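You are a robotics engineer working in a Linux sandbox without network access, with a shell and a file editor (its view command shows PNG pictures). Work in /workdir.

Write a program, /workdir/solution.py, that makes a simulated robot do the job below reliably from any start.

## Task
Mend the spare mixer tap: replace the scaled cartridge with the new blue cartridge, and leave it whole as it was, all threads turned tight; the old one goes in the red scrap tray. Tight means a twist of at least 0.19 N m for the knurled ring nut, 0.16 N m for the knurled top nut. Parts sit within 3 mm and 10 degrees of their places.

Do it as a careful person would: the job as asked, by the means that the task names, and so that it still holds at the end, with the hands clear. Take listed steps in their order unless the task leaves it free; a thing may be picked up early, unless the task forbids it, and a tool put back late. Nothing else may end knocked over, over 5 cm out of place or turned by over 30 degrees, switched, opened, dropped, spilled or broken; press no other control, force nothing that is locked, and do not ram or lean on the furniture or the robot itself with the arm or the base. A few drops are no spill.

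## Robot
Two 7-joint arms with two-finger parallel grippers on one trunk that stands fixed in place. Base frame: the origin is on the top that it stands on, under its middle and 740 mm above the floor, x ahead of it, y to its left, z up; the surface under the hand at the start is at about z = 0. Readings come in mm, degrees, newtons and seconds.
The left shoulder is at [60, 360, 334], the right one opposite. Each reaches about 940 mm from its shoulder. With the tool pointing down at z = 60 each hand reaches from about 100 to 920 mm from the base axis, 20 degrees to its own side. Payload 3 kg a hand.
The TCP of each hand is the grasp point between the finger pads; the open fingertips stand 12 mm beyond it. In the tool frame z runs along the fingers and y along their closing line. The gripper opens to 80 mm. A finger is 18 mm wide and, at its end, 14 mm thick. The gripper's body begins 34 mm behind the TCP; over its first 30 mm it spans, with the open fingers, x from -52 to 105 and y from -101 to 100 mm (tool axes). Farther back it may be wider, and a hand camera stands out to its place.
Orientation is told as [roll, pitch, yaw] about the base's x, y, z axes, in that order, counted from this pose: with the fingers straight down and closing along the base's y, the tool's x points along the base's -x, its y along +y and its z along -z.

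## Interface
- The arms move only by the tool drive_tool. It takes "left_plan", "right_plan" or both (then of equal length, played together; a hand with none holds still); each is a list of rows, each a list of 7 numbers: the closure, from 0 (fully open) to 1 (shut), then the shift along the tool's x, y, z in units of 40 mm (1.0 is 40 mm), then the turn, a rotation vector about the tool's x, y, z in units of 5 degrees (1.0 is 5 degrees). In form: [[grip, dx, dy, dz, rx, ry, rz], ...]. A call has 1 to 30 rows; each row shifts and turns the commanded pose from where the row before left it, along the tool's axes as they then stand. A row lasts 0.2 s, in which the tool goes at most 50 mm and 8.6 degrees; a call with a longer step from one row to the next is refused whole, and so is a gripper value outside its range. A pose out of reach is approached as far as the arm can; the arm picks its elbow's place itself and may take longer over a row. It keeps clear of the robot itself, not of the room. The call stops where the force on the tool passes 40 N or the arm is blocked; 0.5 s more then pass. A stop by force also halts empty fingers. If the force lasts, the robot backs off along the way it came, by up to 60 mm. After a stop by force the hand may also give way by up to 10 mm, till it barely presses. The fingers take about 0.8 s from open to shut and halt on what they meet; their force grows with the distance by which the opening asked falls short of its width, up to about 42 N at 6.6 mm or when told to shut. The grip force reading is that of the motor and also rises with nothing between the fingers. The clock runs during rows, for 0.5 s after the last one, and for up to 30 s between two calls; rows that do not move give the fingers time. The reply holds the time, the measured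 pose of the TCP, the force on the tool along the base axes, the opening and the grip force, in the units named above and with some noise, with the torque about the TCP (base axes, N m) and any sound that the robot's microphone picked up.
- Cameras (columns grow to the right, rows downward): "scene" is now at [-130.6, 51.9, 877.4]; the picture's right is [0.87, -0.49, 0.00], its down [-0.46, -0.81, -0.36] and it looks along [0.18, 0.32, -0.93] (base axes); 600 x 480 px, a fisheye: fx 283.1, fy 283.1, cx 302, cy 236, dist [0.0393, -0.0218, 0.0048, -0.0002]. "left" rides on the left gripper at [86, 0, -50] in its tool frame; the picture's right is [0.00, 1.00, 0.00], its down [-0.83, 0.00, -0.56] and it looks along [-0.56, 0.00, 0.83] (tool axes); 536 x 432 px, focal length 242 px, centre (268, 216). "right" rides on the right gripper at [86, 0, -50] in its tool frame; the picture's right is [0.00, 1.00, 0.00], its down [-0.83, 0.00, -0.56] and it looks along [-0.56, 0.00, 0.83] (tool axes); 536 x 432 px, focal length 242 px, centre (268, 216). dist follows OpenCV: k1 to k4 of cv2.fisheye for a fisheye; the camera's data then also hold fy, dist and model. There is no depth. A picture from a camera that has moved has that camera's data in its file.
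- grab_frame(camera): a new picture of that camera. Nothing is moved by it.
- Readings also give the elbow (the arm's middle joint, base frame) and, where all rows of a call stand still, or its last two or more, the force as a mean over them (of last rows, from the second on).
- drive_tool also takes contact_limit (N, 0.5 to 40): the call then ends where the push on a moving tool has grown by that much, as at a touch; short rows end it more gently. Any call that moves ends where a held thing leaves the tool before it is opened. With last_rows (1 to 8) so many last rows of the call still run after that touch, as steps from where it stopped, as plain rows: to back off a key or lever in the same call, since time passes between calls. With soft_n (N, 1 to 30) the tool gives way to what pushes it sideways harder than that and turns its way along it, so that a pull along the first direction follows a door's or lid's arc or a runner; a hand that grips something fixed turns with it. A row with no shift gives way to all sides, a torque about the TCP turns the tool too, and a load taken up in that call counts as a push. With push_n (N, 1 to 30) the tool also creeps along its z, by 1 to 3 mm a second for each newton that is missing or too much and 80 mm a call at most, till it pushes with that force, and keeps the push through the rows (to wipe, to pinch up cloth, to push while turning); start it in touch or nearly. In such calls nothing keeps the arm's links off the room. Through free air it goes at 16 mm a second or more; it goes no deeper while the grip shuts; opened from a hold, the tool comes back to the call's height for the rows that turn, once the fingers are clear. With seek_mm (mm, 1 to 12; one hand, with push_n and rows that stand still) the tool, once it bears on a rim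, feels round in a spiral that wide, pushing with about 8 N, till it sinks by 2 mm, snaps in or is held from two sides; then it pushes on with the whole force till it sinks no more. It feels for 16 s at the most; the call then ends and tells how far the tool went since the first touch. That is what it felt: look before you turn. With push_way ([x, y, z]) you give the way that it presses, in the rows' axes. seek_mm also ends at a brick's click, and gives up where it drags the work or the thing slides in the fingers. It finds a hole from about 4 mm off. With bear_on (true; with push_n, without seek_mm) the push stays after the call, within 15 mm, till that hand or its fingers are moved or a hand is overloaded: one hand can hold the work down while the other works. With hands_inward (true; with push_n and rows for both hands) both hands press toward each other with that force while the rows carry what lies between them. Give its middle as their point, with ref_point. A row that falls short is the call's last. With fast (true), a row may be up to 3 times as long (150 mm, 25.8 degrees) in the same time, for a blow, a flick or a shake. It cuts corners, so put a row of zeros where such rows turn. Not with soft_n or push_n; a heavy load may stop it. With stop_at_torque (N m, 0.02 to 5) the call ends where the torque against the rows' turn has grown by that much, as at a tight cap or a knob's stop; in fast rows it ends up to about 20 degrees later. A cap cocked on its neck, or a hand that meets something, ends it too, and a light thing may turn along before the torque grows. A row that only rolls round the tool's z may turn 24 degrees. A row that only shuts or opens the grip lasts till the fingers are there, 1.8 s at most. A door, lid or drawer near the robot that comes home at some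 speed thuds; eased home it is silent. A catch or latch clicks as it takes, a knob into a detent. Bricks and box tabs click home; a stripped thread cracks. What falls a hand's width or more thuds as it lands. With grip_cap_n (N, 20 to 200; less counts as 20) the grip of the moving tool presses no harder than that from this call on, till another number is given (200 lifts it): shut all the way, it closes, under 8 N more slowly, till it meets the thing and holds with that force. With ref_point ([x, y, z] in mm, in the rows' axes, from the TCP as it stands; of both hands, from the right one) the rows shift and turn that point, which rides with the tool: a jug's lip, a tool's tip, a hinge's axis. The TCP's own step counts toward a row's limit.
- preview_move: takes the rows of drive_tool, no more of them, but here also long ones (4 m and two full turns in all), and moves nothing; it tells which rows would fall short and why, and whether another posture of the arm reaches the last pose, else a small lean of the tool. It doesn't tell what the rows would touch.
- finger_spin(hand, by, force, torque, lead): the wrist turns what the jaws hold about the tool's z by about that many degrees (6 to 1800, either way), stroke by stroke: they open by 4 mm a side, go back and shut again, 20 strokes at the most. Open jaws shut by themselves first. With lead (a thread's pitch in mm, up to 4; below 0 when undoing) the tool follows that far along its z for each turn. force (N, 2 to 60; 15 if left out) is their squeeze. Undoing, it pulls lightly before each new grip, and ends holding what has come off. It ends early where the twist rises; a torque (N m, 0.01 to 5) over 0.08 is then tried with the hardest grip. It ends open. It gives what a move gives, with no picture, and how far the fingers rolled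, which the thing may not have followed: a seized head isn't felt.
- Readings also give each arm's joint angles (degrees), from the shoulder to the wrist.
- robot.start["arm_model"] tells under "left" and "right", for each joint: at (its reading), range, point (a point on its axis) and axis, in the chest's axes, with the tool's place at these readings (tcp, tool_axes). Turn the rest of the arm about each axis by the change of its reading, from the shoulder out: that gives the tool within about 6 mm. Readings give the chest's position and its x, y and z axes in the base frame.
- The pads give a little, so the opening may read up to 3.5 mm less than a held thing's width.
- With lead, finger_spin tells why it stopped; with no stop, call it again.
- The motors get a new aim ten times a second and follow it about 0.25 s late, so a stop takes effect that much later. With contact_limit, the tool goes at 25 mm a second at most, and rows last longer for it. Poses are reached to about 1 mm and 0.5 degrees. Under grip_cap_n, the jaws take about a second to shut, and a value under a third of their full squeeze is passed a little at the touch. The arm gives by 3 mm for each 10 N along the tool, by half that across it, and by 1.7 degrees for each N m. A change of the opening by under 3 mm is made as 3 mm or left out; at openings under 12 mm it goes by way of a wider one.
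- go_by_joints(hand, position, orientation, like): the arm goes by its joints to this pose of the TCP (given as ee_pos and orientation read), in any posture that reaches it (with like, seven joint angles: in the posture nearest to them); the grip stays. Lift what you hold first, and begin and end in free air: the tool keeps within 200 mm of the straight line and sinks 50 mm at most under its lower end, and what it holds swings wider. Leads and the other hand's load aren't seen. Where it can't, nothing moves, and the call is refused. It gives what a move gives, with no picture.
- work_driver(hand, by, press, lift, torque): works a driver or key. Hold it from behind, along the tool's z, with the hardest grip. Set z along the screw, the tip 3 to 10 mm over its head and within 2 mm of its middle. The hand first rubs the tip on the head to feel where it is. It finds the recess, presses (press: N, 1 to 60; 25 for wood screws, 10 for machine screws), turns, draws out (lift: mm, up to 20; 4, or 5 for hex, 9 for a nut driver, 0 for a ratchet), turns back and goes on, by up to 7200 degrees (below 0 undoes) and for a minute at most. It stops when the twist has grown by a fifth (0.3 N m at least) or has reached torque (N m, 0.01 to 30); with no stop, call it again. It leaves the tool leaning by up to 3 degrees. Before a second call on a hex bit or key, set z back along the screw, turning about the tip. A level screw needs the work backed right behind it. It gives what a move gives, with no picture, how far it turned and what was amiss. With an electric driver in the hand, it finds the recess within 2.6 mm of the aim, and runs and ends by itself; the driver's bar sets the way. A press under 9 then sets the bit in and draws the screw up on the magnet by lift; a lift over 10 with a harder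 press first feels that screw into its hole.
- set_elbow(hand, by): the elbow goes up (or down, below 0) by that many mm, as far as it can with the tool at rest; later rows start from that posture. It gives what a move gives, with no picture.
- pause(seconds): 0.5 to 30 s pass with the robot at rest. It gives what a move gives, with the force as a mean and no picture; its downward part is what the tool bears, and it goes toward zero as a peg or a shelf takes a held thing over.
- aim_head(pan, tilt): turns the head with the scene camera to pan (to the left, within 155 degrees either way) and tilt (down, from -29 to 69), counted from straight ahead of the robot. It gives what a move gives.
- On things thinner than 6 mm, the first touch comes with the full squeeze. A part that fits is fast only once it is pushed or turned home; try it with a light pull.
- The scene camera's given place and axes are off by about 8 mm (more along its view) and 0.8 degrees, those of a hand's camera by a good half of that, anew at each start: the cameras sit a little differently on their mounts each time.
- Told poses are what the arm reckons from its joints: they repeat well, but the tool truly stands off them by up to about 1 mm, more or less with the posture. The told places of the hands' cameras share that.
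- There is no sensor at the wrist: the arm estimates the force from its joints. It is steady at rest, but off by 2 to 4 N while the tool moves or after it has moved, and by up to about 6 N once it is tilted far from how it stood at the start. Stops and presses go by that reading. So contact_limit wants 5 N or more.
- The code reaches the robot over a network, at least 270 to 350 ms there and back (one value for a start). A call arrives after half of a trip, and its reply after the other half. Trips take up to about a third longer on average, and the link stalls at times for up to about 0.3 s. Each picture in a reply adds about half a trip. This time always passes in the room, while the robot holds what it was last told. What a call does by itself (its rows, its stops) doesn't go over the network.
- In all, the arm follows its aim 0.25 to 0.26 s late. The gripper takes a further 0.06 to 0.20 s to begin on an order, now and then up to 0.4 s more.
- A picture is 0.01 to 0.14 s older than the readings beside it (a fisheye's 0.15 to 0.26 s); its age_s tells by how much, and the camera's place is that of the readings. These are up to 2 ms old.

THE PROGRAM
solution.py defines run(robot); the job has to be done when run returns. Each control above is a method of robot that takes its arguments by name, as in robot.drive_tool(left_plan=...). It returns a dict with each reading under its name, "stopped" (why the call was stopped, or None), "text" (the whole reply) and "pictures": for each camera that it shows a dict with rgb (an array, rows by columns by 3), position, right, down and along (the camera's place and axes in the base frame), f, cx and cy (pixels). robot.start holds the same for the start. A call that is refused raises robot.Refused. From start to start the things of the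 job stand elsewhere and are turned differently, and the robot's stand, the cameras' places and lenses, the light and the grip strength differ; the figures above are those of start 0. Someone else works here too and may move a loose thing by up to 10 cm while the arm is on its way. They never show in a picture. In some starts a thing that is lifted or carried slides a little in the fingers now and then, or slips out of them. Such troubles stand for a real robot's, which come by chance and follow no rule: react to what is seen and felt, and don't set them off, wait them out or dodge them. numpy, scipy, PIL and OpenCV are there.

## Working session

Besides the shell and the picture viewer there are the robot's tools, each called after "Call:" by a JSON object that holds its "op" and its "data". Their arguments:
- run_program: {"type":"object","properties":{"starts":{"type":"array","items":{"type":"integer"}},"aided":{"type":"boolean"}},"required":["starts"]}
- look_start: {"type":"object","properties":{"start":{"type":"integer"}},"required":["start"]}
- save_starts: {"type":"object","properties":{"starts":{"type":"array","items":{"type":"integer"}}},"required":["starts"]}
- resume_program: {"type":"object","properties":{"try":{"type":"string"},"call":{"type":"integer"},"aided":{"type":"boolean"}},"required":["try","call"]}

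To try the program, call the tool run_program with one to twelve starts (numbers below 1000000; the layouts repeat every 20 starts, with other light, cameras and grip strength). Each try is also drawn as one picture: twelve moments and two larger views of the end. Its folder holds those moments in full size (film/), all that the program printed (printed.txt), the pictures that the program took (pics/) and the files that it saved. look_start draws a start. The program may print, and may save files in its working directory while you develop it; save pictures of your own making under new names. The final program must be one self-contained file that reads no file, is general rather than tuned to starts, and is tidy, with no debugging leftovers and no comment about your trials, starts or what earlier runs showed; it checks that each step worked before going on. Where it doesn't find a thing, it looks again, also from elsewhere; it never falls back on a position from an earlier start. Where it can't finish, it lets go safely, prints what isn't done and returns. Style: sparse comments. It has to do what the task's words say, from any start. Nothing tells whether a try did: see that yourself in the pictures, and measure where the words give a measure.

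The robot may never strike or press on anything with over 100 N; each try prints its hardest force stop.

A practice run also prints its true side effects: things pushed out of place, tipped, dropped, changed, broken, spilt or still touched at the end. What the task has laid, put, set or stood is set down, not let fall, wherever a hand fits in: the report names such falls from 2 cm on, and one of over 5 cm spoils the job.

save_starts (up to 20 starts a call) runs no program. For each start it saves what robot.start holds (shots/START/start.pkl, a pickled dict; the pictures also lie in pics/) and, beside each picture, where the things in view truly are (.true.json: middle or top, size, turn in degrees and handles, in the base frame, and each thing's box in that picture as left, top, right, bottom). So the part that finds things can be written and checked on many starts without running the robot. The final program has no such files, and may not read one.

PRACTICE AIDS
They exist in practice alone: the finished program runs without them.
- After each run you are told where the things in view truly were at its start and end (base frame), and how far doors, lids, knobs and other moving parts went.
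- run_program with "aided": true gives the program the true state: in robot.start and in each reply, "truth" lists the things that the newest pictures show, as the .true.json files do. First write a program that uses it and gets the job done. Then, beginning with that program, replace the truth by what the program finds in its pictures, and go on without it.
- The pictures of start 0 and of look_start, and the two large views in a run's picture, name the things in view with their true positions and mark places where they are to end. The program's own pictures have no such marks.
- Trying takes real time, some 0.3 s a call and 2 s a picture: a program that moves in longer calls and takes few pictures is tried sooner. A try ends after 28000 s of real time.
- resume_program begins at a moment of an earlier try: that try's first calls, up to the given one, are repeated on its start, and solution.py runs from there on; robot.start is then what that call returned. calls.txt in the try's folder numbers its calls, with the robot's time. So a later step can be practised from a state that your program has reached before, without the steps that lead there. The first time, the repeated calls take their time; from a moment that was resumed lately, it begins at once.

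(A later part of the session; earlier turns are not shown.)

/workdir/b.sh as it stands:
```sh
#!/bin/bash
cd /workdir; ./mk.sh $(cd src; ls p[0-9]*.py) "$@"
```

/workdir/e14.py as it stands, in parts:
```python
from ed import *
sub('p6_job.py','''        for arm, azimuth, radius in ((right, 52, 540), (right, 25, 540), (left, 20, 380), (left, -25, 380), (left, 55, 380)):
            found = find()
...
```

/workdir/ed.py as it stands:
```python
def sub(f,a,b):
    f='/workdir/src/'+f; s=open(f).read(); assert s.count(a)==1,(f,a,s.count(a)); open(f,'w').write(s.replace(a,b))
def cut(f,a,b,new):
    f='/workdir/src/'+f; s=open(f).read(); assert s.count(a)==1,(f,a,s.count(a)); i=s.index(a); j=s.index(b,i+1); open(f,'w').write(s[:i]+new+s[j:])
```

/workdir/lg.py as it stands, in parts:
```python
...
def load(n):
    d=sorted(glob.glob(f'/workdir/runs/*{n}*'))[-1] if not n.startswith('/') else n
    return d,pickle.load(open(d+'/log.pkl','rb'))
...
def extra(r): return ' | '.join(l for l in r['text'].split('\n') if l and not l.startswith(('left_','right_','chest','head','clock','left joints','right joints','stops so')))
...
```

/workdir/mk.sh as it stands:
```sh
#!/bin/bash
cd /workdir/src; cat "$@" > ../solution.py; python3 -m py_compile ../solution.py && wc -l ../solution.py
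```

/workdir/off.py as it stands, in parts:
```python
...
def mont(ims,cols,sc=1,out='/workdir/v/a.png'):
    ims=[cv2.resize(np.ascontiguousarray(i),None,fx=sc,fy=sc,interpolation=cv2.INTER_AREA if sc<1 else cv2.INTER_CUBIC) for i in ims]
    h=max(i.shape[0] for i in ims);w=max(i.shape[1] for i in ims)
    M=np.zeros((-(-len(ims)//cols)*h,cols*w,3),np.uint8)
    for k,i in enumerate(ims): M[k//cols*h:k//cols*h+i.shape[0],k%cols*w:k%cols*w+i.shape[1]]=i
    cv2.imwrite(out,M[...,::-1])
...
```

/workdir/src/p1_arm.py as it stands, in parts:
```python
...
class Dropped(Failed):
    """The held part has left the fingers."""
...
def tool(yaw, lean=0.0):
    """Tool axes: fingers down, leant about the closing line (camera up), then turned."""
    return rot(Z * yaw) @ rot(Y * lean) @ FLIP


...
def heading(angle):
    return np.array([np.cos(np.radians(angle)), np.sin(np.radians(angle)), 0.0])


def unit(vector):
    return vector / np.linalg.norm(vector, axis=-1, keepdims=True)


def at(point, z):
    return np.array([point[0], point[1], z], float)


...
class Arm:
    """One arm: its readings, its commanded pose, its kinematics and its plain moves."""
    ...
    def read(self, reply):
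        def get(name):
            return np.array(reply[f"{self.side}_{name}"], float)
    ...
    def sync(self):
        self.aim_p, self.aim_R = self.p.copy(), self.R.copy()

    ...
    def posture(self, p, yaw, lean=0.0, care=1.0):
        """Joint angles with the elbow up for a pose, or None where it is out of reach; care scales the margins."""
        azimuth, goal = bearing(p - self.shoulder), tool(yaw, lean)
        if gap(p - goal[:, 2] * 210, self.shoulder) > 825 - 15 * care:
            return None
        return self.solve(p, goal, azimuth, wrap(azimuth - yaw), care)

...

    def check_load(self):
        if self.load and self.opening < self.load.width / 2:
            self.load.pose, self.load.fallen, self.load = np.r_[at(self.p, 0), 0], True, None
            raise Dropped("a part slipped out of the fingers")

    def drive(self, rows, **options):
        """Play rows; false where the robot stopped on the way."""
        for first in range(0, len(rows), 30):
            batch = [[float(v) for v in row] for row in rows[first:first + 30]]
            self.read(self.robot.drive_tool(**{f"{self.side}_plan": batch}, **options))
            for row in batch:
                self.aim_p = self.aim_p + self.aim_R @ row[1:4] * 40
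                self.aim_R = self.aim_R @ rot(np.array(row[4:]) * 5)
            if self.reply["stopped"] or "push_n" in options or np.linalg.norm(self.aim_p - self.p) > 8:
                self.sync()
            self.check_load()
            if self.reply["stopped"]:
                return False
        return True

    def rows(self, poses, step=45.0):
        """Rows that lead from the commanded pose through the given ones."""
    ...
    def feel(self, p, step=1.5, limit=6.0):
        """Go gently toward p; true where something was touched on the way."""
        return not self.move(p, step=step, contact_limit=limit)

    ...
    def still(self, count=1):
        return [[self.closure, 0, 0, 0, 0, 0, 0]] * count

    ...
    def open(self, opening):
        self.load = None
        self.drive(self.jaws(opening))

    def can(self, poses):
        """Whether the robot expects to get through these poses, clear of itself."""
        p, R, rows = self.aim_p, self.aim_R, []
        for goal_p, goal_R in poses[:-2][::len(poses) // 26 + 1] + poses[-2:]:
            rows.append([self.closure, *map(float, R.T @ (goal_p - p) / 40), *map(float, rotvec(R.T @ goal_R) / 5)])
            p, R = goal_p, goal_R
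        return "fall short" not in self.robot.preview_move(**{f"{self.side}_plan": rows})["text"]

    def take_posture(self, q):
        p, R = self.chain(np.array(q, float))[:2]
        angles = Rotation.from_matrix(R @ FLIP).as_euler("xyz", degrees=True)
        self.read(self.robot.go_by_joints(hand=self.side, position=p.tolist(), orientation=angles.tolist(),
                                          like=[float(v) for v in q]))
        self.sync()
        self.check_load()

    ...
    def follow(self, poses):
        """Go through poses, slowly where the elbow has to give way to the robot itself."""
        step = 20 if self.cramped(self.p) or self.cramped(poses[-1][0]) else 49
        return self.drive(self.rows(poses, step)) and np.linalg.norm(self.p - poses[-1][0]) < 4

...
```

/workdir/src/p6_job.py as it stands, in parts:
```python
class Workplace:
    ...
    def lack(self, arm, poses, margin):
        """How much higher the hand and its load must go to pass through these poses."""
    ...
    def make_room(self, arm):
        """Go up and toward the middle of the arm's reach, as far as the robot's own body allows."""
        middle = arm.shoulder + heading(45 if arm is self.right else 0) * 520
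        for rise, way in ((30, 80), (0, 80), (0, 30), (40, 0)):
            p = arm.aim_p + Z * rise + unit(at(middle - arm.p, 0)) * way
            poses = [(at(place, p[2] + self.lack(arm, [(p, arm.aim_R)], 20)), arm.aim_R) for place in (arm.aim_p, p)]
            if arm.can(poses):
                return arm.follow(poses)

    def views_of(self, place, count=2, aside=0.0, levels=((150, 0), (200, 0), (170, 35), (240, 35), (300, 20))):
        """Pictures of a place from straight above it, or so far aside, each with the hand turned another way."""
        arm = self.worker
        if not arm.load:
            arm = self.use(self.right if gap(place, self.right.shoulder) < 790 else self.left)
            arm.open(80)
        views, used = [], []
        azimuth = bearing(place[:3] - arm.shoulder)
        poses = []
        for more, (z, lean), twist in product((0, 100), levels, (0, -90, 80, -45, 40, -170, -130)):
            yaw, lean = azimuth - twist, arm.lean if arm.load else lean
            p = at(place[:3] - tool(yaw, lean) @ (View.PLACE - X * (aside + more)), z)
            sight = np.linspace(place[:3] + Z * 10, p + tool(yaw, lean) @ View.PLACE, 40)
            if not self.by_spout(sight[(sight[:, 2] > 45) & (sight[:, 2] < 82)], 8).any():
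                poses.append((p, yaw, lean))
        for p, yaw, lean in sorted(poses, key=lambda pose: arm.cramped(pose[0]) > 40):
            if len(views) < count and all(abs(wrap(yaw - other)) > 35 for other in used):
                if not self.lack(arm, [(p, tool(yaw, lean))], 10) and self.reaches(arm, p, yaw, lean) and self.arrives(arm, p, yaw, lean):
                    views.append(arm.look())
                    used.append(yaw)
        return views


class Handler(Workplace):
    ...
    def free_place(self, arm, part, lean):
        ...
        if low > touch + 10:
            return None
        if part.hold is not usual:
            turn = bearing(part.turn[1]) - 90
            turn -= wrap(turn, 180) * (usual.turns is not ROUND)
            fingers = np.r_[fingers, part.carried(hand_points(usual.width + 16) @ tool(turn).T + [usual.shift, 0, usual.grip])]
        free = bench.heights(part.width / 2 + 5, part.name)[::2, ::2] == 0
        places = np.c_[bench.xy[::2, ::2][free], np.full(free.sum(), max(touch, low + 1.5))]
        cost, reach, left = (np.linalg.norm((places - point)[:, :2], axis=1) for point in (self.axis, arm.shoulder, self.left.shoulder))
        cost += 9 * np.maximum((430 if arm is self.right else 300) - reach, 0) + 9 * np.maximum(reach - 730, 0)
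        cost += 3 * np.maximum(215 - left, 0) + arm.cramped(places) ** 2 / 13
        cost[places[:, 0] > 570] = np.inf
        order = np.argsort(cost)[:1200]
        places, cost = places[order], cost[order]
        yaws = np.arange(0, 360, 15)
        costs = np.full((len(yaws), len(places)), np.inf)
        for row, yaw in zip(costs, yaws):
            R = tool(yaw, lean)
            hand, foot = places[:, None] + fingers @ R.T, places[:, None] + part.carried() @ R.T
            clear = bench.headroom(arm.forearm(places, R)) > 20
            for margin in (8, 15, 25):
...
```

```bash
cd /workdir; python nts.py 045_start170 140 | grep -v "choice.*\[20 15" | sed -E 's/np\.(float|int)64//g' | head -30; python nts.py 045_start180 140 | grep -v "choice.*\[20 15"| sed -E 's/np\.(float|int)64//g' | head -30; python lg.py 045_start173 0 2000 'passed its' | cut -c1-220
```

```text
== 045_start170
  115 carry top nut r at[130.2 69.6 74.6] lean-0 w22.4 inhand[ 0.2 -0.4 10.6] tilt0 
  117 down top nut 3.8
  215 dropped old cartridge r at[231.9 94.3 135.1] lean-0 w9.8 inhand[ 0.3 -0.7 27.1] tilt0 stopped in row 4 (right hand): the held thing left
  220 standing old cartridge 6.7
  247 lug 194 err -25 0.00
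  249 draw_out new cartridge ((62, 9.5, 0), (20, 15, 10, 5), ((524.0), -15, 0, 16), (array([320., 140., 62.]), (165)))
  257 spy new cartridge v1 moved1 tilt0
  270 lug 192 err -27 0.00
  272 draw_out new cartridge ((73, 6, 0), (20, 15, 10, 5), ((522.0), -15, 0, 16), (array([310., 60., 73.]), (120)))
  280 spy new cartridge v1 moved1 tilt0
  321 dropped new cartridge r at[308.8 61.9 73.7] lean15 w7.8 inhand[-8.7 0.8 34.6] tilt3 stopped in row 5 (right hand): the held thing left t
  334 spy new cartridge v1 0.84p90e[-4.8 14.6] 0.49p0e[-5.5 13.4] 0.48p0e[-2.3 4.8] moved57 tilt90
  346 spy new cartridge v2 1.06p90e[-5.2 16.7] 0.48p0e[-5. 18.1] 0.42p90e[-9.5 32.2] moved15 tilt90
  360 spy new cartridge v1 0.43p90e[0.5 2. ] 0.34p90e[-8.5 28.9] moved18 tilt90
  376 spy new cartridge v2 1.17p90e[-5.3 16.9] moved18 tilt90
  390 spy new cartridge v1 0.56p90e[-5.1 19.3] 0.42p90e[0.7 1.8] 0.19p90e[-11.4 5.8] moved18 tilt90
  395 hold new cartridge l at[322. 25.6 17.6] lean-15 w36.4 inhand[-16.3 0.2 5.1] tilt90 
  396 plan new cartridge 90 left -15.0 -0.29 0 [ 36.5 -50.47 0. 154.31 53.46 34.75 -102.54] [ 36.47 -50.58 0. 154.39 53.39 34.78 77.6 ]
  409 handover 24.6 36.4 [ 2. -4.1 2.3] [ 1.2 -0.9 0.3]
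  421 dropped new cartridge r at[310.2 58.4 140.7] lean0 w0.0 inhand[ 16.5 -15.5 104.7] tilt0 heard: thud | stopped in row 21 (right hand): th
  435 spy new cartridge v1 1.74p0e[-0.4 -1.4] moved23 tilt0
  482 carry new cartridge r at[320.3 59.6 108.7] lean15 w24.9 inhand[-2.8 -0.5 12.4] tilt3 
  511 carry new cartridge r at[319.9 60. 108.4] lean15 w24.9 inhand[-3.2 -0.1 12. ] tilt3 
  539 carry new cartridge r at[320.4 60.5 109.5] lean16 w24.6 inhand[-3.1 0.4 13.2] tilt2 
  T 
== 045_start180
  201 carry ring nut r at[140.1 50.7 74.7] lean-0 w45.5 inhand[-0.1 -0.7 7.7] tilt0 
  855 go True 
  867 go True 
  879 go True 
  891 go True 
  903 go True 
  915 go True 
  927 go True 
  939 go True 
  T 
144 247s r remove:lever/lay_aside:lever/arrives/follow [ 545.5 -442.9  273.6] y92 w37.2 F[ 2  3 -1] T0.05 STOP stopped in row 29 (right hand): the force on the tool passed its limit at 47 N (the readings are from after t
148 262s r remove:lever/lay_aside:lever/arrives/follow [ 547.  -443.3  278.2] y97 w37.2 F[0 0 0] T-0.12 STOP stopped in row 2 (right hand): the force on the tool passed its limit at 43 N (the readings are from after the
```

```bash
cd /workdir && python lg.py 045_start170 203 236 | grep -v prev | sed -E 's/ [^ ]*empty_tap//; s/:old cartridge//g; s/new\[.*old/old/' | cut -c1-175; echo; python lg.py 045_start180 206 900 | awk '{k=$2" "$3; if ($2=="prev") {n[$NF]++; next} if (n["NO"]+n["ok"]) {printf "   [prev NO %d ok %d]\n", n["NO"], n["ok"]; delete n}; print}' | sed -E 's/:old cartridge//g; s/new\[.*old/old/' | cut -c1-150 | head -60
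```

```text
205 375s r/scrap/lift_off/go/arrives/follow [232.2  94.  175.6] y67 w60.2 F[ 0  0 -1] T0.01 
206 376s r/scrap/lift_off/go/arrives/follow [231.9  94.2 175.6] y67 w60.2 F[ 0  0 -1] T0.01 
207 378s r/scrap/lift_off/open [231.9  94.2 175.6] y67 w39.2 F[ 0  0 -1] T0.02 
208 381s r tap/scrap/lift_off/seize/feel/move [232.1  94.7 123.6] y67 w39.2 F[-1  0  1] T0.01 
209 382s r ty_tap/scrap/lift_off/seize/settle [232.1  94.6 120.9] y67 w39.2 F[-1  0  1] T-0.06 
210 384s r ty_tap/scrap/lift_off/seize/settle [232.1  94.5 119.7] y67 w39.2 F[-1  0  1] T-0.05 
211 386s r /lift_off/seize/shut [232.1  94.5 119.7] y67 w24.9 F[-1  0  1] T-0.05 
212 LOOK idge/seize/hold/note old[231  95 107]y-90t0 tray[232 335  13]y-90t0
213 388s r tap/scrap/lift_off/seize/feel/move [231.9  94.3 135.1] y68 w9.8 F[ 1  0 -1] T-0.11 STOP stopped in row 4 (right hand): the held thing left the tool; the commanded p
214 LOOK/scrap/fell_on_tap/note old[231  94 108]y-98t0 tray[232 335  13]y-90t0
215 389s r/scrap/fell_on_tap/move [231.9  94.3 135.1] y68 w9.8 F[3 1 0] T-0.10 
216 391s r fell_on_tap/standing/over_tap/move [232.1  94.6 200.3] y68 w8.1 F[ 0 -1  0] T-0.07 
217 392s r crap/fell_on_tap/standing/over_tap [232.2  94.7 199.9] y68 w8.1 F[ 0 -1 -1] T-0.07 
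218 394s r rap/fell_on_tap/standing/feel/move [232.   94.4 162.5] y68 w8.1 F[ 0 -3  4] T0.10 
219 396s r rap/fell_on_tap/standing/feel/move [231.7  93.9 162. ] y68 w8.1 F[ 0 -1  1] T0.10 STOP stopped in row 4 (right hand): the force on the tool changed by as much as wa
220 397s r ap/scrap/fell_on_tap/standing/move [232.2  95.6 176.7] y68 w8.1 F[ 1  1 -1] T-0.11 
222 399s r/scrap/lift_off/go/arrives/move [232.2  95.8 181.7] y67 w8.1 F[ 0 -1 -1] T-0.20 
223 400s r/scrap/lift_off/open [232.2  95.8 181.6] y67 w39.2 F[ 0 -1  0] T-0.20 
224 404s r tap/scrap/lift_off/seize/feel/move [232.5  95.9 129.5] y67 w39.2 F[0 0 0] T0.04 
225 405s r ty_tap/scrap/lift_off/seize/settle [232.2  95.7 127.6] y67 w39.2 F[-1  0  0] T0.01 
226 407s r ty_tap/scrap/lift_off/seize/settle [232.6  94.9 126.4] y68 w39.2 F[-1  1  0] T0.02 
227 408s r /lift_off/seize/shut [232.5  94.9 126.4] y68 w33.3 F[-2  1  0] T-0.02 
228 410s r mpty_tap/scrap/lift_off/seize/open [232.5  94.8 126.3] y68 w49.3 F[-1  0  0] T-0.02 
229 411s r mpty_tap/scrap/lift_off/seize/move [232.5  94.6 181.8] y68 w49.3 F[-1  1  0] T-0.33 
230 412s r/standing/over_tap/move [232.3  94.7 200. ] y68 w49.3 F[-1  0  0] T-0.22 
231 413s r/standing/over_tap [232.3  94.6 199.6] y68 w0.0 F[0 0 0] T-0.22 
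232 416s r/standing/feel/move [232.5  94.5 161.7] y68 w0.0 F[-1  1  2] T0.12 
233 418s r/standing/feel/move [232.3  94.2 150.9] y68 w0.0 F[-2  1  2] T0.15 
234 419s r/standing/move [232.1  93.9 174.4] y68 w0.0 F[0 0 0] T-0.12 
235 421s r rtridge/ready:new cartridge/search:new cartridge/views_of/open [232.1  94.  174.3] y68 w79.8 F[0 0 0] T-0.12 

206 LOOK remove:ring nut/lay_aside:ring nut/set_down:ring nut/look new[309 180  36]y177t0 lev[269 221   8]y75t0 ring[141  50   8]y-101t0 dome[350 220 
```

```bash
cd /workdir && python lg.py 045_start180 193 207 | cut -c1-170; python - <<'EOF'
from lg import *
d,D=load('045_start180'); L=D['log']
for i in (205,): print(L[i]['reply']['right_joint angles'], L[i]['reply']['right_elbow'], L[i]['reply']['left_joint angles'])
for i in list(range(207,217))+[850,851,852,853,854]:
    e=L[i]; rows=np.array(e['kw']['right_plan']); print(i,e['stack'][-2:],len(rows),(rows[0,1:4]*40).round(),(rows[0,4:]*5).round(),extra(e['reply'])[:230])
print([ (i,L[i]['call']) for i in range(207,len(L)) if L[i]['call']!='preview_move'])
EOF
```

```text
193 335s r remove:ring nut/unscrew:ring nut/feel/move [231.4  -4.6 129. ] y-124 w45.5 F[ 0  0 -2] T0.01 
194 LOOK remove:ring nut/unscrew:ring nut/hold:ring nut/note:ring nut new[309 180  36]y177t0 lev[269 221   8]y75t0 ring[232  -5 123]y150t0 dome[350 220  14]y-48t0 nut[281
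195 336s r remove:ring nut/clear_tap:ring nut/move [231.7  -4.8 172.3] y-124 w45.5 F[-1  1 -1] T0.09 
196 339s r remove:ring nut/clear_tap:ring nut [232.   -4.4 172.2] y104 w45.5 F[1 1 0] T0.05 
197 prev remove:ring nut/lay_aside:ring nut/arrives/course/can ok
198 343s r remove:ring nut/lay_aside:ring nut/arrives/follow [140.4  50.5 115.7] y-15 w45.5 F[ 0 -2 -1] T0.04 
199 345s r remove:ring nut/lay_aside:ring nut/arrives/follow [140.1  50.7  74.7] y-15 w45.5 F[-1  0  0] T0.14 
200 LOOK ve:ring nut/lay_aside:ring nut/set_down:ring nut/note:ring nut new[309 180  36]y177t0 lev[269 221   8]y75t0 ring[140  50  67]y-101t0 dome[350 220  14]y-48t0 nut[
201 348s r remove:ring nut/lay_aside:ring nut/set_down:ring nut/feel/move [140.4  50.1  24.5] y-15 w45.5 F[0 1 1] T0.11 
202 351s r remove:ring nut/lay_aside:ring nut/set_down:ring nut/feel/move [140.2  50.4  14.4] y-15 w45.5 F[1 1 1] T0.05 STOP stopped in row 9 (right hand): the force on t
203 352s r remove:ring nut/lay_aside:ring nut/set_down:ring nut/open [140.2  50.4  14.4] y-15 w59.6 F[1 1 1] T0.06 
204 354s r remove:ring nut/lay_aside:ring nut/set_down:ring nut/move [139.3  49.7  74.5] y-15 w59.6 F[ 1  0 -2] T0.00 
205 354s r remove:ring nut/lay_aside:ring nut/set_down:ring nut/look [139.3  49.6  74.2] y-15 w59.6 F[ 0  0 -2] T0.00 
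206 LOOK remove:ring nut/lay_aside:ring nut/set_down:ring nut/look new[309 180  36]y177t0 lev[269 221   8]y75t0 ring[141  50   8]y-101t0 dome[350 220  14]y-48t0 nut[281 3
[-43.1, -20.3, 130.2, 149.6, 43.7, 22.9, 62.3] [-12.9, -204.8, 611.9] [-135.9, 15.1, -4.3, 109.9, 1.0, 55.2, -0.5]
207 ['course', 'can'] 10 [  0.  -0. -44.] [ 0.  0. -0.] right hand would fall short: row 1, 2, 3, 4 (row 1: the arm would meet the robot's body; short by 43.0 mm and 0.0 degrees; another posture of the arm reaches the last pose)
208 ['course', 'can'] 13 [  0.  -0. -36.] [ 0.  0. -0.] right hand would fall short: row 1 (row 1: the arm would meet the robot's body; short by 35.0 mm and 0.0 degrees; another posture of the arm reaches the last pose)
209 ['course', 'can'] 10 [  0.  -0. -41.] [ 0.  0. -0.] right hand would fall short: row 1 (row 1: the arm would meet the robot's body; short by 40.0 mm and 0.0 degrees; another posture of the arm reaches the last pose)
210 ['course', 'can'] 10 [  0.  -0. -41.] [ 0.  0. -0.] right hand would fall short: row 1 (row 1: the arm would meet the robot's body; short by 40.0 mm and 0.0 degrees; another posture of the arm reaches the last pose)
211 ['make_room', 'can'] 2 [  1.   0. -96.] [0. 0. 0.] right hand would fall short: row 1 (row 1: the arm would meet the robot's body; short by 94.0 mm and 0.0 degrees; another posture of the arm reaches the last pose)
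212 ['make_room', 'can'] 2 [  1.   0. -96.] [0. 0. 0.] right hand would fall short: row 1 (row 1: the arm would meet the robot's body; short by 94.0 mm and 0.0 degrees; another posture of the arm reaches the last pose)
213 ['make_room', 'can'] 2 [  0.   0. -41.] [0. 0. 0.] right hand would fall short: row 1 (row 1: the arm would meet the robot's body; short by 40.0 mm and 0.0 degrees; another posture of the arm reaches the last pose)
214 ['make_room', 'can'] 2 [  0.   0. -40.] [0. 0. 0.] right hand would fall short: row 1 (row 1: the arm would meet the robot's body; short by 39.0 mm and 0.0 degrees; another posture of the arm reaches the last pose)
215 ['course', 'can'] 10 [  0.  -0. -44.] [ 0.  0. -0.] right hand would fall short: row 1, 2, 3, 4, 5 (row 1: the arm would meet the robot's body; short by 43.0 mm and 0.0 degrees; another posture of the arm reaches the last pose)
216 ['course', 'can'] 12 [  0.  -0. -36.] [ 0.  0. -0.] right hand would fall short: row 1 (row 1: the arm would meet the robot's body; short by 35.0 mm and 0.0 degrees; another posture of the arm reaches the last pose)
850 ['course', 'can'] 6 [  0.  -0. -41.] [ 0.  0. -0.] right hand would fall short: row 1 (row 1: the arm would meet the robot's body; short by 40.0 mm and 0.0 degrees; another posture of the arm reaches the last pose)
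851 ['make_room', 'can'] 2 [  1.   0. -96.] [0. 0. 0.] right hand would fall short: row 1 (row 1: the arm would meet the robot's body; short by 94.0 mm and 0.0 degrees; another posture of the arm reaches the last pose)
852 ['make_room', 'can'] 2 [  1.   0. -96.] [0. 0. 0.] right hand would fall short: row 1 (row 1: the arm would meet the robot's body; short by 94.0 mm and 0.0 degrees; another posture of the arm reaches the last pose)
853 ['make_room', 'can'] 2 [  0.   0. -41.] [0. 0. 0.] right hand would fall short: row 1 (row 1: the arm would meet the robot's body; short by 40.0 mm and 0.0 degrees; another posture of the arm reaches the last pose)
854 ['make_room', 'can'] 2 [  0.   0. -40.] [0. 0. 0.] right hand would fall short: row 1 (row 1: the arm would meet the robot's body; short by 39.0 mm and 0.0 degrees; another posture of the arm reaches the last pose)
[(943, 'drive_tool'), (944, 'drive_tool')]
```

View /workdir/runs/045_start180/film.png

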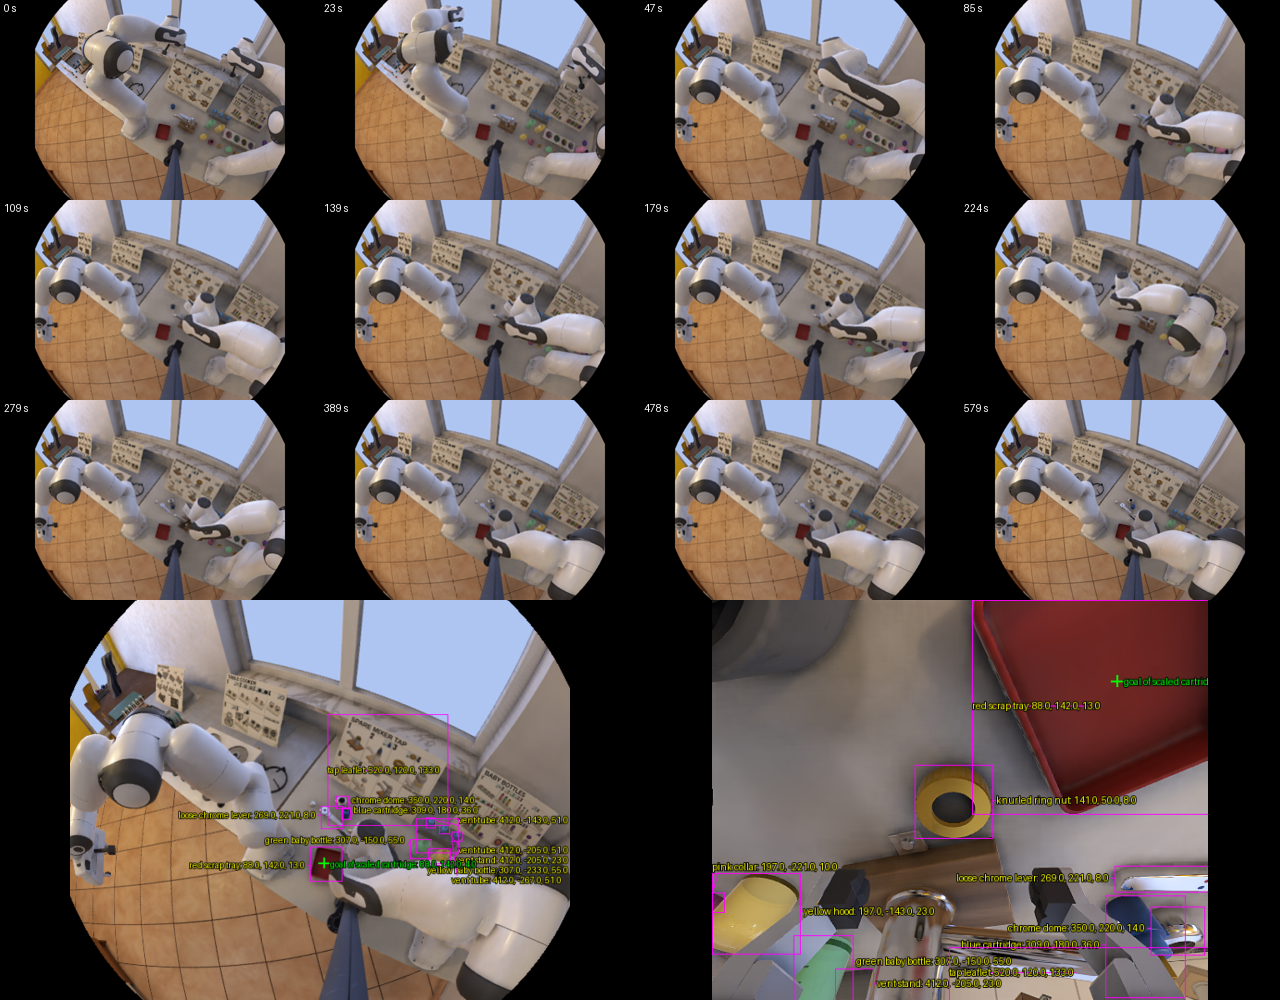

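```bash
cd /workdir && python - <<'EOF'
from lg import *
d,D=load('045_start180'); L=D['log']
for i in (195,196,198,199,202,204,943,944):
    r=L[i]['reply']; print(i,r['right_ee_pos'],r['right_orientation'][2],r['right_joint angles'],r['right_elbow'],extra(r)[:150])
d,D=load('045_start173'); L=D['log']
for i in range(138,153):
    r=L[i].get('reply',{})
    if 'clock' in r and L[i]['call']!='preview_move' and 'right_ee_pos' in r: print(i,L[i]['stack'][-3:],r['right_ee_pos'],r['right_orientation'][2],r['right_joint angles'],r['right_elbow'])
EOF
grep -E "lever" runs/045_start173/notes.txt | head -5 | cut -c1-120
```

```text
195 [231.7, -4.8, 172.3] -123.9 [39.1, -10.1, 26.4, 156.5, 8.4, 33.0, -178.0] [50.0, -320.9, 658.0] 
196 [232.0, -4.4, 172.2] 104.4 [24.7, -11.9, 41.9, 156.4, 14.7, 33.4, -50.8] [31.9, -311.9, 655.9] 
198 [140.4, 50.5, 115.7] -14.8 [-26.8, -13.4, 110.9, 151.7, 29.9, 26.5, 72.2] [4.0, -244.9, 634.9] 
199 [140.1, 50.7, 74.7] -14.7 [-41.2, -21.2, 128.5, 149.2, 45.5, 23.8, 61.0] [-18.9, -205.0, 610.2] 
202 [140.2, 50.4, 14.4] -14.8 [-58.6, -29.6, 148.4, 144.6, 58.7, 17.9, 50.7] [-16.0, -152.2, 573.8] stopped in row 9 (right hand): the force on the tool changed by as much as was asked; the commanded pose now lies on the row's line, as far along as t
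204 [139.3, 49.7, 74.5] -14.8 [-43.1, -20.1, 130.2, 149.6, 43.8, 22.8, 62.3] [-12.9, -204.8, 611.9] 
943 [139.4, 49.7, 74.8] -14.8 [-42.9, -20.2, 130.0, 149.6, 43.5, 22.9, 62.5] [-12.9, -205.9, 612.0] 
944 [139.5, 49.6, 75.6] -14.8 [-42.7, -20.0, 129.7, 149.7, 43.2, 23.0, 62.7] [-12.8, -206.9, 613.1] right hand out of reach, approached as far as the arm can: row 1 (row 1: the arm would meet the robot's body; short by 35.0 mm and 0.0 degrees)
144 ['arrives', 'follow', 'drive'] [545.5, -442.9, 273.6] 92.5 [17.9, -5.3, -26.7, 133.0, -5.2, 52.9, -98.0] [114.0, -381.9, 654.9]
145 ['retrace', 'follow', 'drive'] [282.8, 345.9, 175.1] 89.8 [69.9, 43.7, 3.6, 76.9, -3.1, 58.9, -15.7] [151.1, -96.9, 505.9]
147 ['arrives', 'follow', 'drive'] [565.0, -416.4, 280.4] 97.9 [3.5, -3.4, -9.9, 130.6, -0.4, 52.5, -103.9] [123.0, -370.0, 654.0]
148 ['arrives', 'follow', 'drive'] [547.0, -443.3, 278.2] 96.8 [1.9, -5.1, -10.8, 132.7, -4.2, 53.1, -103.0] [113.0, -374.1, 656.1]
149 ['retrace', 'follow', 'drive'] [284.6, 346.6, 177.2] 111.9 [63.9, 44.6, 11.9, 76.0, -9.6, 60.1, -34.8] [168.0, -101.9, 503.1]
150 ['retrace', 'follow', 'drive'] [284.7, 346.1, 177.4] 89.8 [66.3, 44.2, 8.4, 76.1, -6.7, 60.0, -14.1] [161.1, -100.0, 503.9]
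136 hold lever r at[282.  345.1 131.5] lean-0 w37.2 inhand[ 0.1 -0.   8.5] tilt4 
163 carry lever r at[151.2  -7.3  76.9] lean-0 w37.2 inhand[0.5 0.  9.9] tilt5 
165 down lever -0.3
169 spy lever v1 1.31p0e[ 0.6 -0.6] moved1 tilt0
479 choice lever 0 [20 15 10  5] (np.int64(210), 0.19999999999999998, 0, 16)
```

```bash
cd /workdir && for d in runs/0{33,34,38,42,44,45}_start*; do n=${d##*start}; k=$((n%20)); if [ $k = 2 -o $k = 7 -o $k = 13 -o $k = 0 -o $k = 18 -o $k = 8 ]; then echo -n "$n($k): "; grep -E "carry .* at\[ ?[-0-9. ]+ (7|8)[0-9]\.[0-9 ]*\]" $d/notes.txt | head -4 | sed -E 's/.*carry (.*) [rl] at\[ *([-0-9]+)\.[0-9]* +([-0-9]+)\..*/\1(\2,\3)/' | tr '\n' ' '; echo; fi; done; cat hm.py | head -20; cat src/x3.py src/x4.py
```

```text
82(2): top nut(380,330) lever(180,199) dome(159,90) ring nut(100,149) 
87(7): top nut(179,250) lever(159,180) dome(168,90) ring nut(110,110) 
93(13): top nut(59,161) lever(160,179) dome(170,88) ring nut(110,109) 
98(18): top nut(319,230) lever(349,0) dome(339,120) ring nut(400,58) 
108(8): top nut(310,210) lever(261,400) dome(19,139) ring nut(310,359) 
87(7): top nut(179,250) lever(189,180) dome(160,89) ring nut(99,110) 
108(8): top nut(149,179) lever(99,119) dome(319,290) ring nut(291,379) 
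113(13): top nut(119,80) lever(148,160) dome(169,70) ring nut(170,240) 
118(18): top nut(310,200) lever(349,-10) dome(329,89) ring nut(389,69) 
120(0): top nut(149,50) lever(229,201) dome(339,110) ring nut(270,269) 
122(2): top nut(189,240) lever(141,160) dome(169,69) ring nut(429,300) 
127(7): top nut(399,350) lever(159,170) dome(169,69) ring nut(108,111) 
128(8): top nut(150,180) lever(100,120) dome(319,290) ring nut(289,379) 
160(0): top nut(340,219) lever(189,179) dome(339,120) ring nut(260,259) 
162(2): top nut(179,250) lever(160,179) dome(170,89) ring nut(109,110) 
168(8): lever(59,150) dome(150,140) ring nut(319,290) old cartridge(300,390) 
173(13): top nut(110,79) lever(151,-7) dome(161,89) ring nut(130,159) 
178(18): top nut(129,70) lever(340,-9) dome(329,90) ring nut(319,210) 
180(0): top nut(281,319) lever(279,260) dome(350,220) ring nut(140,50) 
182(2): top nut(379,330) lever(170,129) dome(170,220) ring nut(129,69) 
from off import *
ims=[]
for n in sys.argv[1:]:
    d,D=lg.load(n); H=D['heights']; im=cv2.applyColorMap(np.clip(H*255/300,0,255).astype(np.uint8),cv2.COLORMAP_TURBO)[...,::-1].copy(); im[H==0]=255
    ims.append(im[::-1,::-1][:,20:-30])
    
ims+=[cv2.resize(cv2.imread(lg.load(n)[0]+'/film/'+sorted(os.listdir(lg.load(n)[0]+'/film'))[2])[:,60:580,::-1],(234,180)) for n in sys.argv[1:]]
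mont(ims,len(sys.argv)-1,1.7)
def run(robot):
    L,R=Arm(robot,'left'),Arm(robot,'right'); L.pair=R.pair=[L,R]
    R.swing(np.array([340.,20,340]),90,0,340); log(R)
    L.move([340,270,360],-90,-50); log(L)
    out=[]
    for yaw in (90,0,-45,180):
        R.swing(np.array([340.,20,340]),yaw,0,340); R.drive(R.still(3)); log(R)
        out.append((robot.grab_frame(camera='left')['pictures']['left'],R.p,R.R))
    pickle.dump(out,open('hand.pkl','wb'))


def _station(self, arm, azimuth, radius=430, z=400):
    arm.swing(at(arm.shoulder + heading(azimuth) * radius, z), azimuth, 25, 380)
    v = arm.look()
    arm.move(arm.aim_p + arm.aim_R[:, 1] * 35)
    arm.look()
    return v
Workplace.station = _station
Mender.mend = Workplace.survey
```

```bash
cd /workdir && python - <<'EOF'
from off import *
d,D=lg.load('045_start173')
ims=[]
for H in (D['heights'],D['tall']):
    im=cv2.applyColorMap(np.clip(H*255/300,0,255).astype(np.uint8),cv2.COLORMAP_TURBO)[...,::-1].copy(); im[H==0]=255
    for y in range(-500,900,100): im[::4,int((y+560)/5)]=0
    for x in range(0,750,100): im[int((x+100)/5),::4]=0
    ims.append(im[::-1,::-1])
mont(ims,2,2.2)
print([ (k,np.concatenate(v).mean(0).round()) for k,v in D['things'].items() if v and 'way' in k])
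EOF
```

```text
[('in the way of lever 0', array([ 530., -480.,   40.])), ('in the way of lever 1', array([190., 250.,  40.]))]
```

View /workdir/v/a.png

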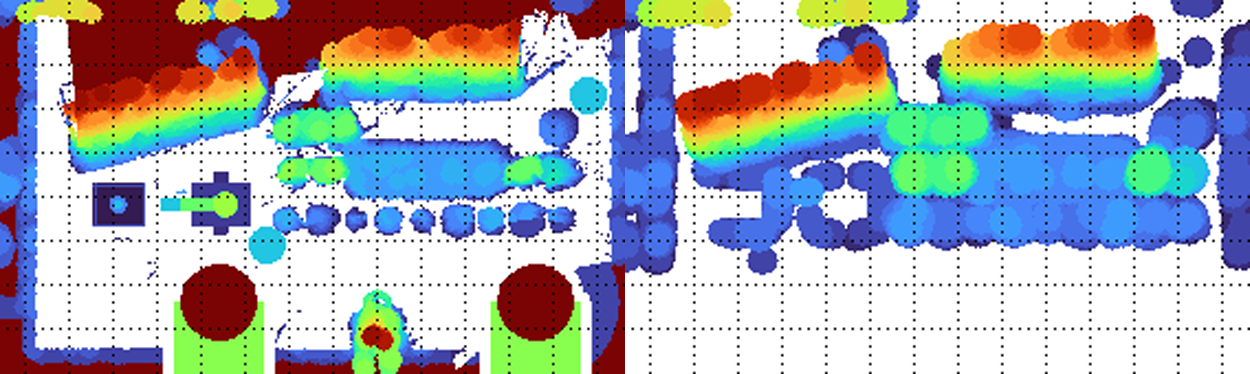

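```bash
cd /workdir && cat > src/x13.py <<'EOF'


def run(robot):
    arm = Arm(robot, 'right'); arm.closure = 1 - arm.opening / 80
    def st(tag): print(tag, arm.p.round(), arm.q.round(), arm.reply['right_elbow'])
    st('start')
    up = Z * 60
    for name, poses in [(f'side{a} {d}', [(arm.p + heading(a) * d, arm.R), (arm.p + heading(a) * d + up, arm.R)]) for a in (0, 45, 90) for d in (10, 25)] + \
            [(f'slant{a}', [(arm.p + heading(a) * 20 + up, arm.R)]) for a in (0, 45)] + \
            [(f'roll{a}', [(arm.p, tool(arm.yaw + a)), (arm.p + up, tool(arm.yaw + a))]) for a in (-20, 20, 45)] + \
            [(f'lean{a}', [(arm.p, tool(arm.yaw, a)), (arm.p + up, tool(arm.yaw, a))]) for a in (-8, 8)]:
        print(name, arm.can(poses[:1]), arm.can(poses), end='; ')
    print()
    for by in (20, 30):
        try:
            arm.read(robot.set_elbow(hand='right', by=by)); arm.sync(); st('elbow'); print(arm.reply['text'][-150:].replace('\n', '|'), arm.can([(arm.p + up, arm.R)]))
        except robot.Refused as e: print('refused', e)
    q = arm.posture(arm.p + Z * 60, arm.yaw, 0, 0.1); print(q)
    try:
        arm.take_posture(q); st('joints')
    except robot.Refused as e: print('refused', e)
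EOF
./mk.sh p1_arm.py p2_view.py x13.py
```

```text
405 ../solution.py
```

Call:
{"op": "resume_program", "data": {"try": "045_start180", "call": 207, "aided": true}}

```text
start 180: the program ran to its end; ended at 370 s after 31 calls; force stops 0; side effects: none; picture: runs/046_start180/film.png
truly, at the start (base frame, mm): blue cartridge middle [309.0, 180.0, 36.0], turned 177.0 degrees; loose chrome lever middle [232.0, 35.0, 125.0], turned -90.0 degrees; chrome dome middle [232.0, -5.0, 103.0], turned -90.0 degrees; knurled top nut middle [232.0, -5.0, 141.0], turned -90.0 degrees; mend scrap top [88.0, 142.0, 4.0], turned 17.0 degrees; vent tube middle [412.0, -143.0, 51.0], turned 90.0 degrees; vent tube middle [412.0, -205.0, 51.0], turned 90.0 degrees; tap leaflet middle [520.0, 120.0, 133.0], turned -94.0 degrees; vent tube middle [412.0, -267.0, 51.0], turned 90.0 degrees; vent stand middle [412.0, -205.0, 23.0], turned -90.0 degrees; green baby bottle middle [307.0, -150.0, 55.0], turned -70.0 degrees; yellow baby bottle middle [307.0, -233.0, 55.0], turned -50.0 degrees; baby bottle leaflet middle [581.0, -455.0, 133.0], turned -90.0 degrees
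truly, at the end (base frame, mm): blue cartridge middle [309.0, 180.0, 36.0], turned 177.0 degrees; loose chrome lever middle [269.0, 221.0, 8.0], turned 75.0 degrees; knurled ring nut middle [141.0, 50.0, 8.0], turned -101.0 degrees; chrome dome middle [350.0, 220.0, 14.0], turned -48.0 degrees; scaled cartridge middle [231.0, -5.0, 107.0], turned -90.0 degrees; mend scrap top [88.0, 142.0, 4.0], turned 17.0 degrees; red scrap tray middle [88.0, 142.0, 13.0], turned 17.0 degrees; yellow hood middle [197.0, -143.0, 23.0], turned 90.0 degrees; green baby bottle middle [307.0, -150.0, 55.0], turned -70.0 degrees; pink collar middle [197.0, -221.0, 10.0], turned 90.0 degrees; vent tube middle [412.0, -143.0, 51.0], turned 90.0 degrees; yellow baby bottle middle [307.0, -233.0, 55.0], turned -50.0 degrees; vent tube middle [412.0, -205.0, 51.0], turned 90.0 degrees; tap leaflet middle [520.0, 120.0, 133.0], turned -94.0 degrees; vent stand middle [412.0, -205.0, 23.0], turned -90.0 degrees; green hood middle [197.0, -377.0, 23.0], turned 90.0 degrees
start [139.  50.  74.] [-43. -20. 130. 150.  44.  23.  62.] [-13.0, -205.1, 612.1]
side0 10 True True; side0 25 True True; side45 10 True True; side45 25 True True; side90 10 True True; side90 25 True True; slant0 True True; slant45 True True; roll-20 False False; roll20 False False; roll45 False False; lean-8 False False; lean8 True True; 
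elbow [139.  50.  74.] [-43. -20. 130. 150.  44.  23.  62.] [-13.0, -205.1, 612.1]
 [-13.0, -205.1, 612.1]|chest position: [0.0, 0.0, 333.9]|chest axes: [[1.0, 0.0, 0.0], [0.0, 1.0, 0.0], [0.0, 0.0, 1.0]]|head pan, tilt: [31.4, 60.4] False
elbow [139.  50.  74.] [-43. -20. 130. 150.  44.  23.  62.] [-13.0, -205.1, 612.1]
r as the arm can: row 1|chest position: [0.0, 0.0, 333.9]|chest axes: [[1.0, 0.0, 0.0], [0.0, 1.0, 0.0], [0.0, 0.0, 1.0]]|head pan, tilt: [31.4, 60.4] False
[7.90248028e+01 5.87785094e-01 0.00000000e+00 1.53200766e+02
 2.80039184e-03 2.62118465e+01 9.38298562e+01]
joints [140.  50. 134.] [ 62.   1.  17. 153.  -0.  26.  94.] [76.8, -276.1, 649.0]
```

```bash
cd /workdir && cat > e15.py <<'EOF'
from ed import *
cut('p1_arm.py','    def check_load(self):','    def drive(self','''    def check_load(self):
        part = self.load
        if part and self.opening < part.width / 2:
            part.pose, part.fallen, self.load = np.r_[at(self.p, 0), 0], True, None
            self.drive(self.still(2))
            if self.opening > 3:
                # The jaws have caught it by a thinner piece: let go only where it stands.
                self.feel(at(self.p, 20), 3, 7)
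                self.open(part.width + 14)
            raise Dropped(f"the {part.name} slipped out of the fingers")

''')
sub('p6_job.py','        cost[places[:, 0] > 570] = np.inf\n','        cost[(places[:, 0] > 570) | (away > 520)] = np.inf\n')
sub('p6_job.py','''        cost, reach, left = (np.linalg.norm((places - point)[:, :2], axis=1) for point in (self.axis, arm.shoulder, self.left.shoulder))
        cost += 9 * np''','''        away, reach, left = (np.linalg.norm((places - point)[:, :2], axis=1) for point in (self.axis, arm.shoulder, self.left.shoulder))
        cost = away + 9 * np''')
cut('p6_job.py','        middle = arm.shoulder + heading(45 if arm is self.right else 0) * 520\n','    def views_of(','''        toward = unit(at(arm.shoulder + heading(45 if arm is self.right else 0) * 520 - arm.p, 0))
        for slant, (rise, way) in product((0, 15), ((30, 80), (0, 80), (0, 30), (40, 0))):
            p = arm.aim_p + Z * rise + toward * max(way, slant)
            z = p[2] + self.lack(arm, [(p, arm.aim_R)], 20)
            poses = [(at(place, z), arm.aim_R) for place in (arm.aim_p + toward * slant, p)]
            if arm.can(poses):
                return arm.follow(poses)
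        return False

''')
EOF
python e15.py && ./b.sh dev1.py dev2.py; grep -n "fell_on_tap" -A9 src/p6_job.py | head -14
```

```text
2001 ../solution.py
768:    def fell_on_tap(self, part):
769-        """After a drop: true where the part is on the tap, else it is looked for."""
770-        note("dropped", part, self.worker)
771-        self.worker.move(at(self.worker.aim_p, max(self.worker.aim_p[2], 120)))
772-        if not part.pitch and gap(part.pose, self.axis) < 130 and self.standing(part) is not None:
773-            self.chart_tap(part)
774-            return True
775-        with suppress(Failed):
776-            self.search(part)
777-        return False
--
791:                if not self.fell_on_tap(part):
792-                    return
793-        raise Failed(f"the {part.name} keeps slipping")
```

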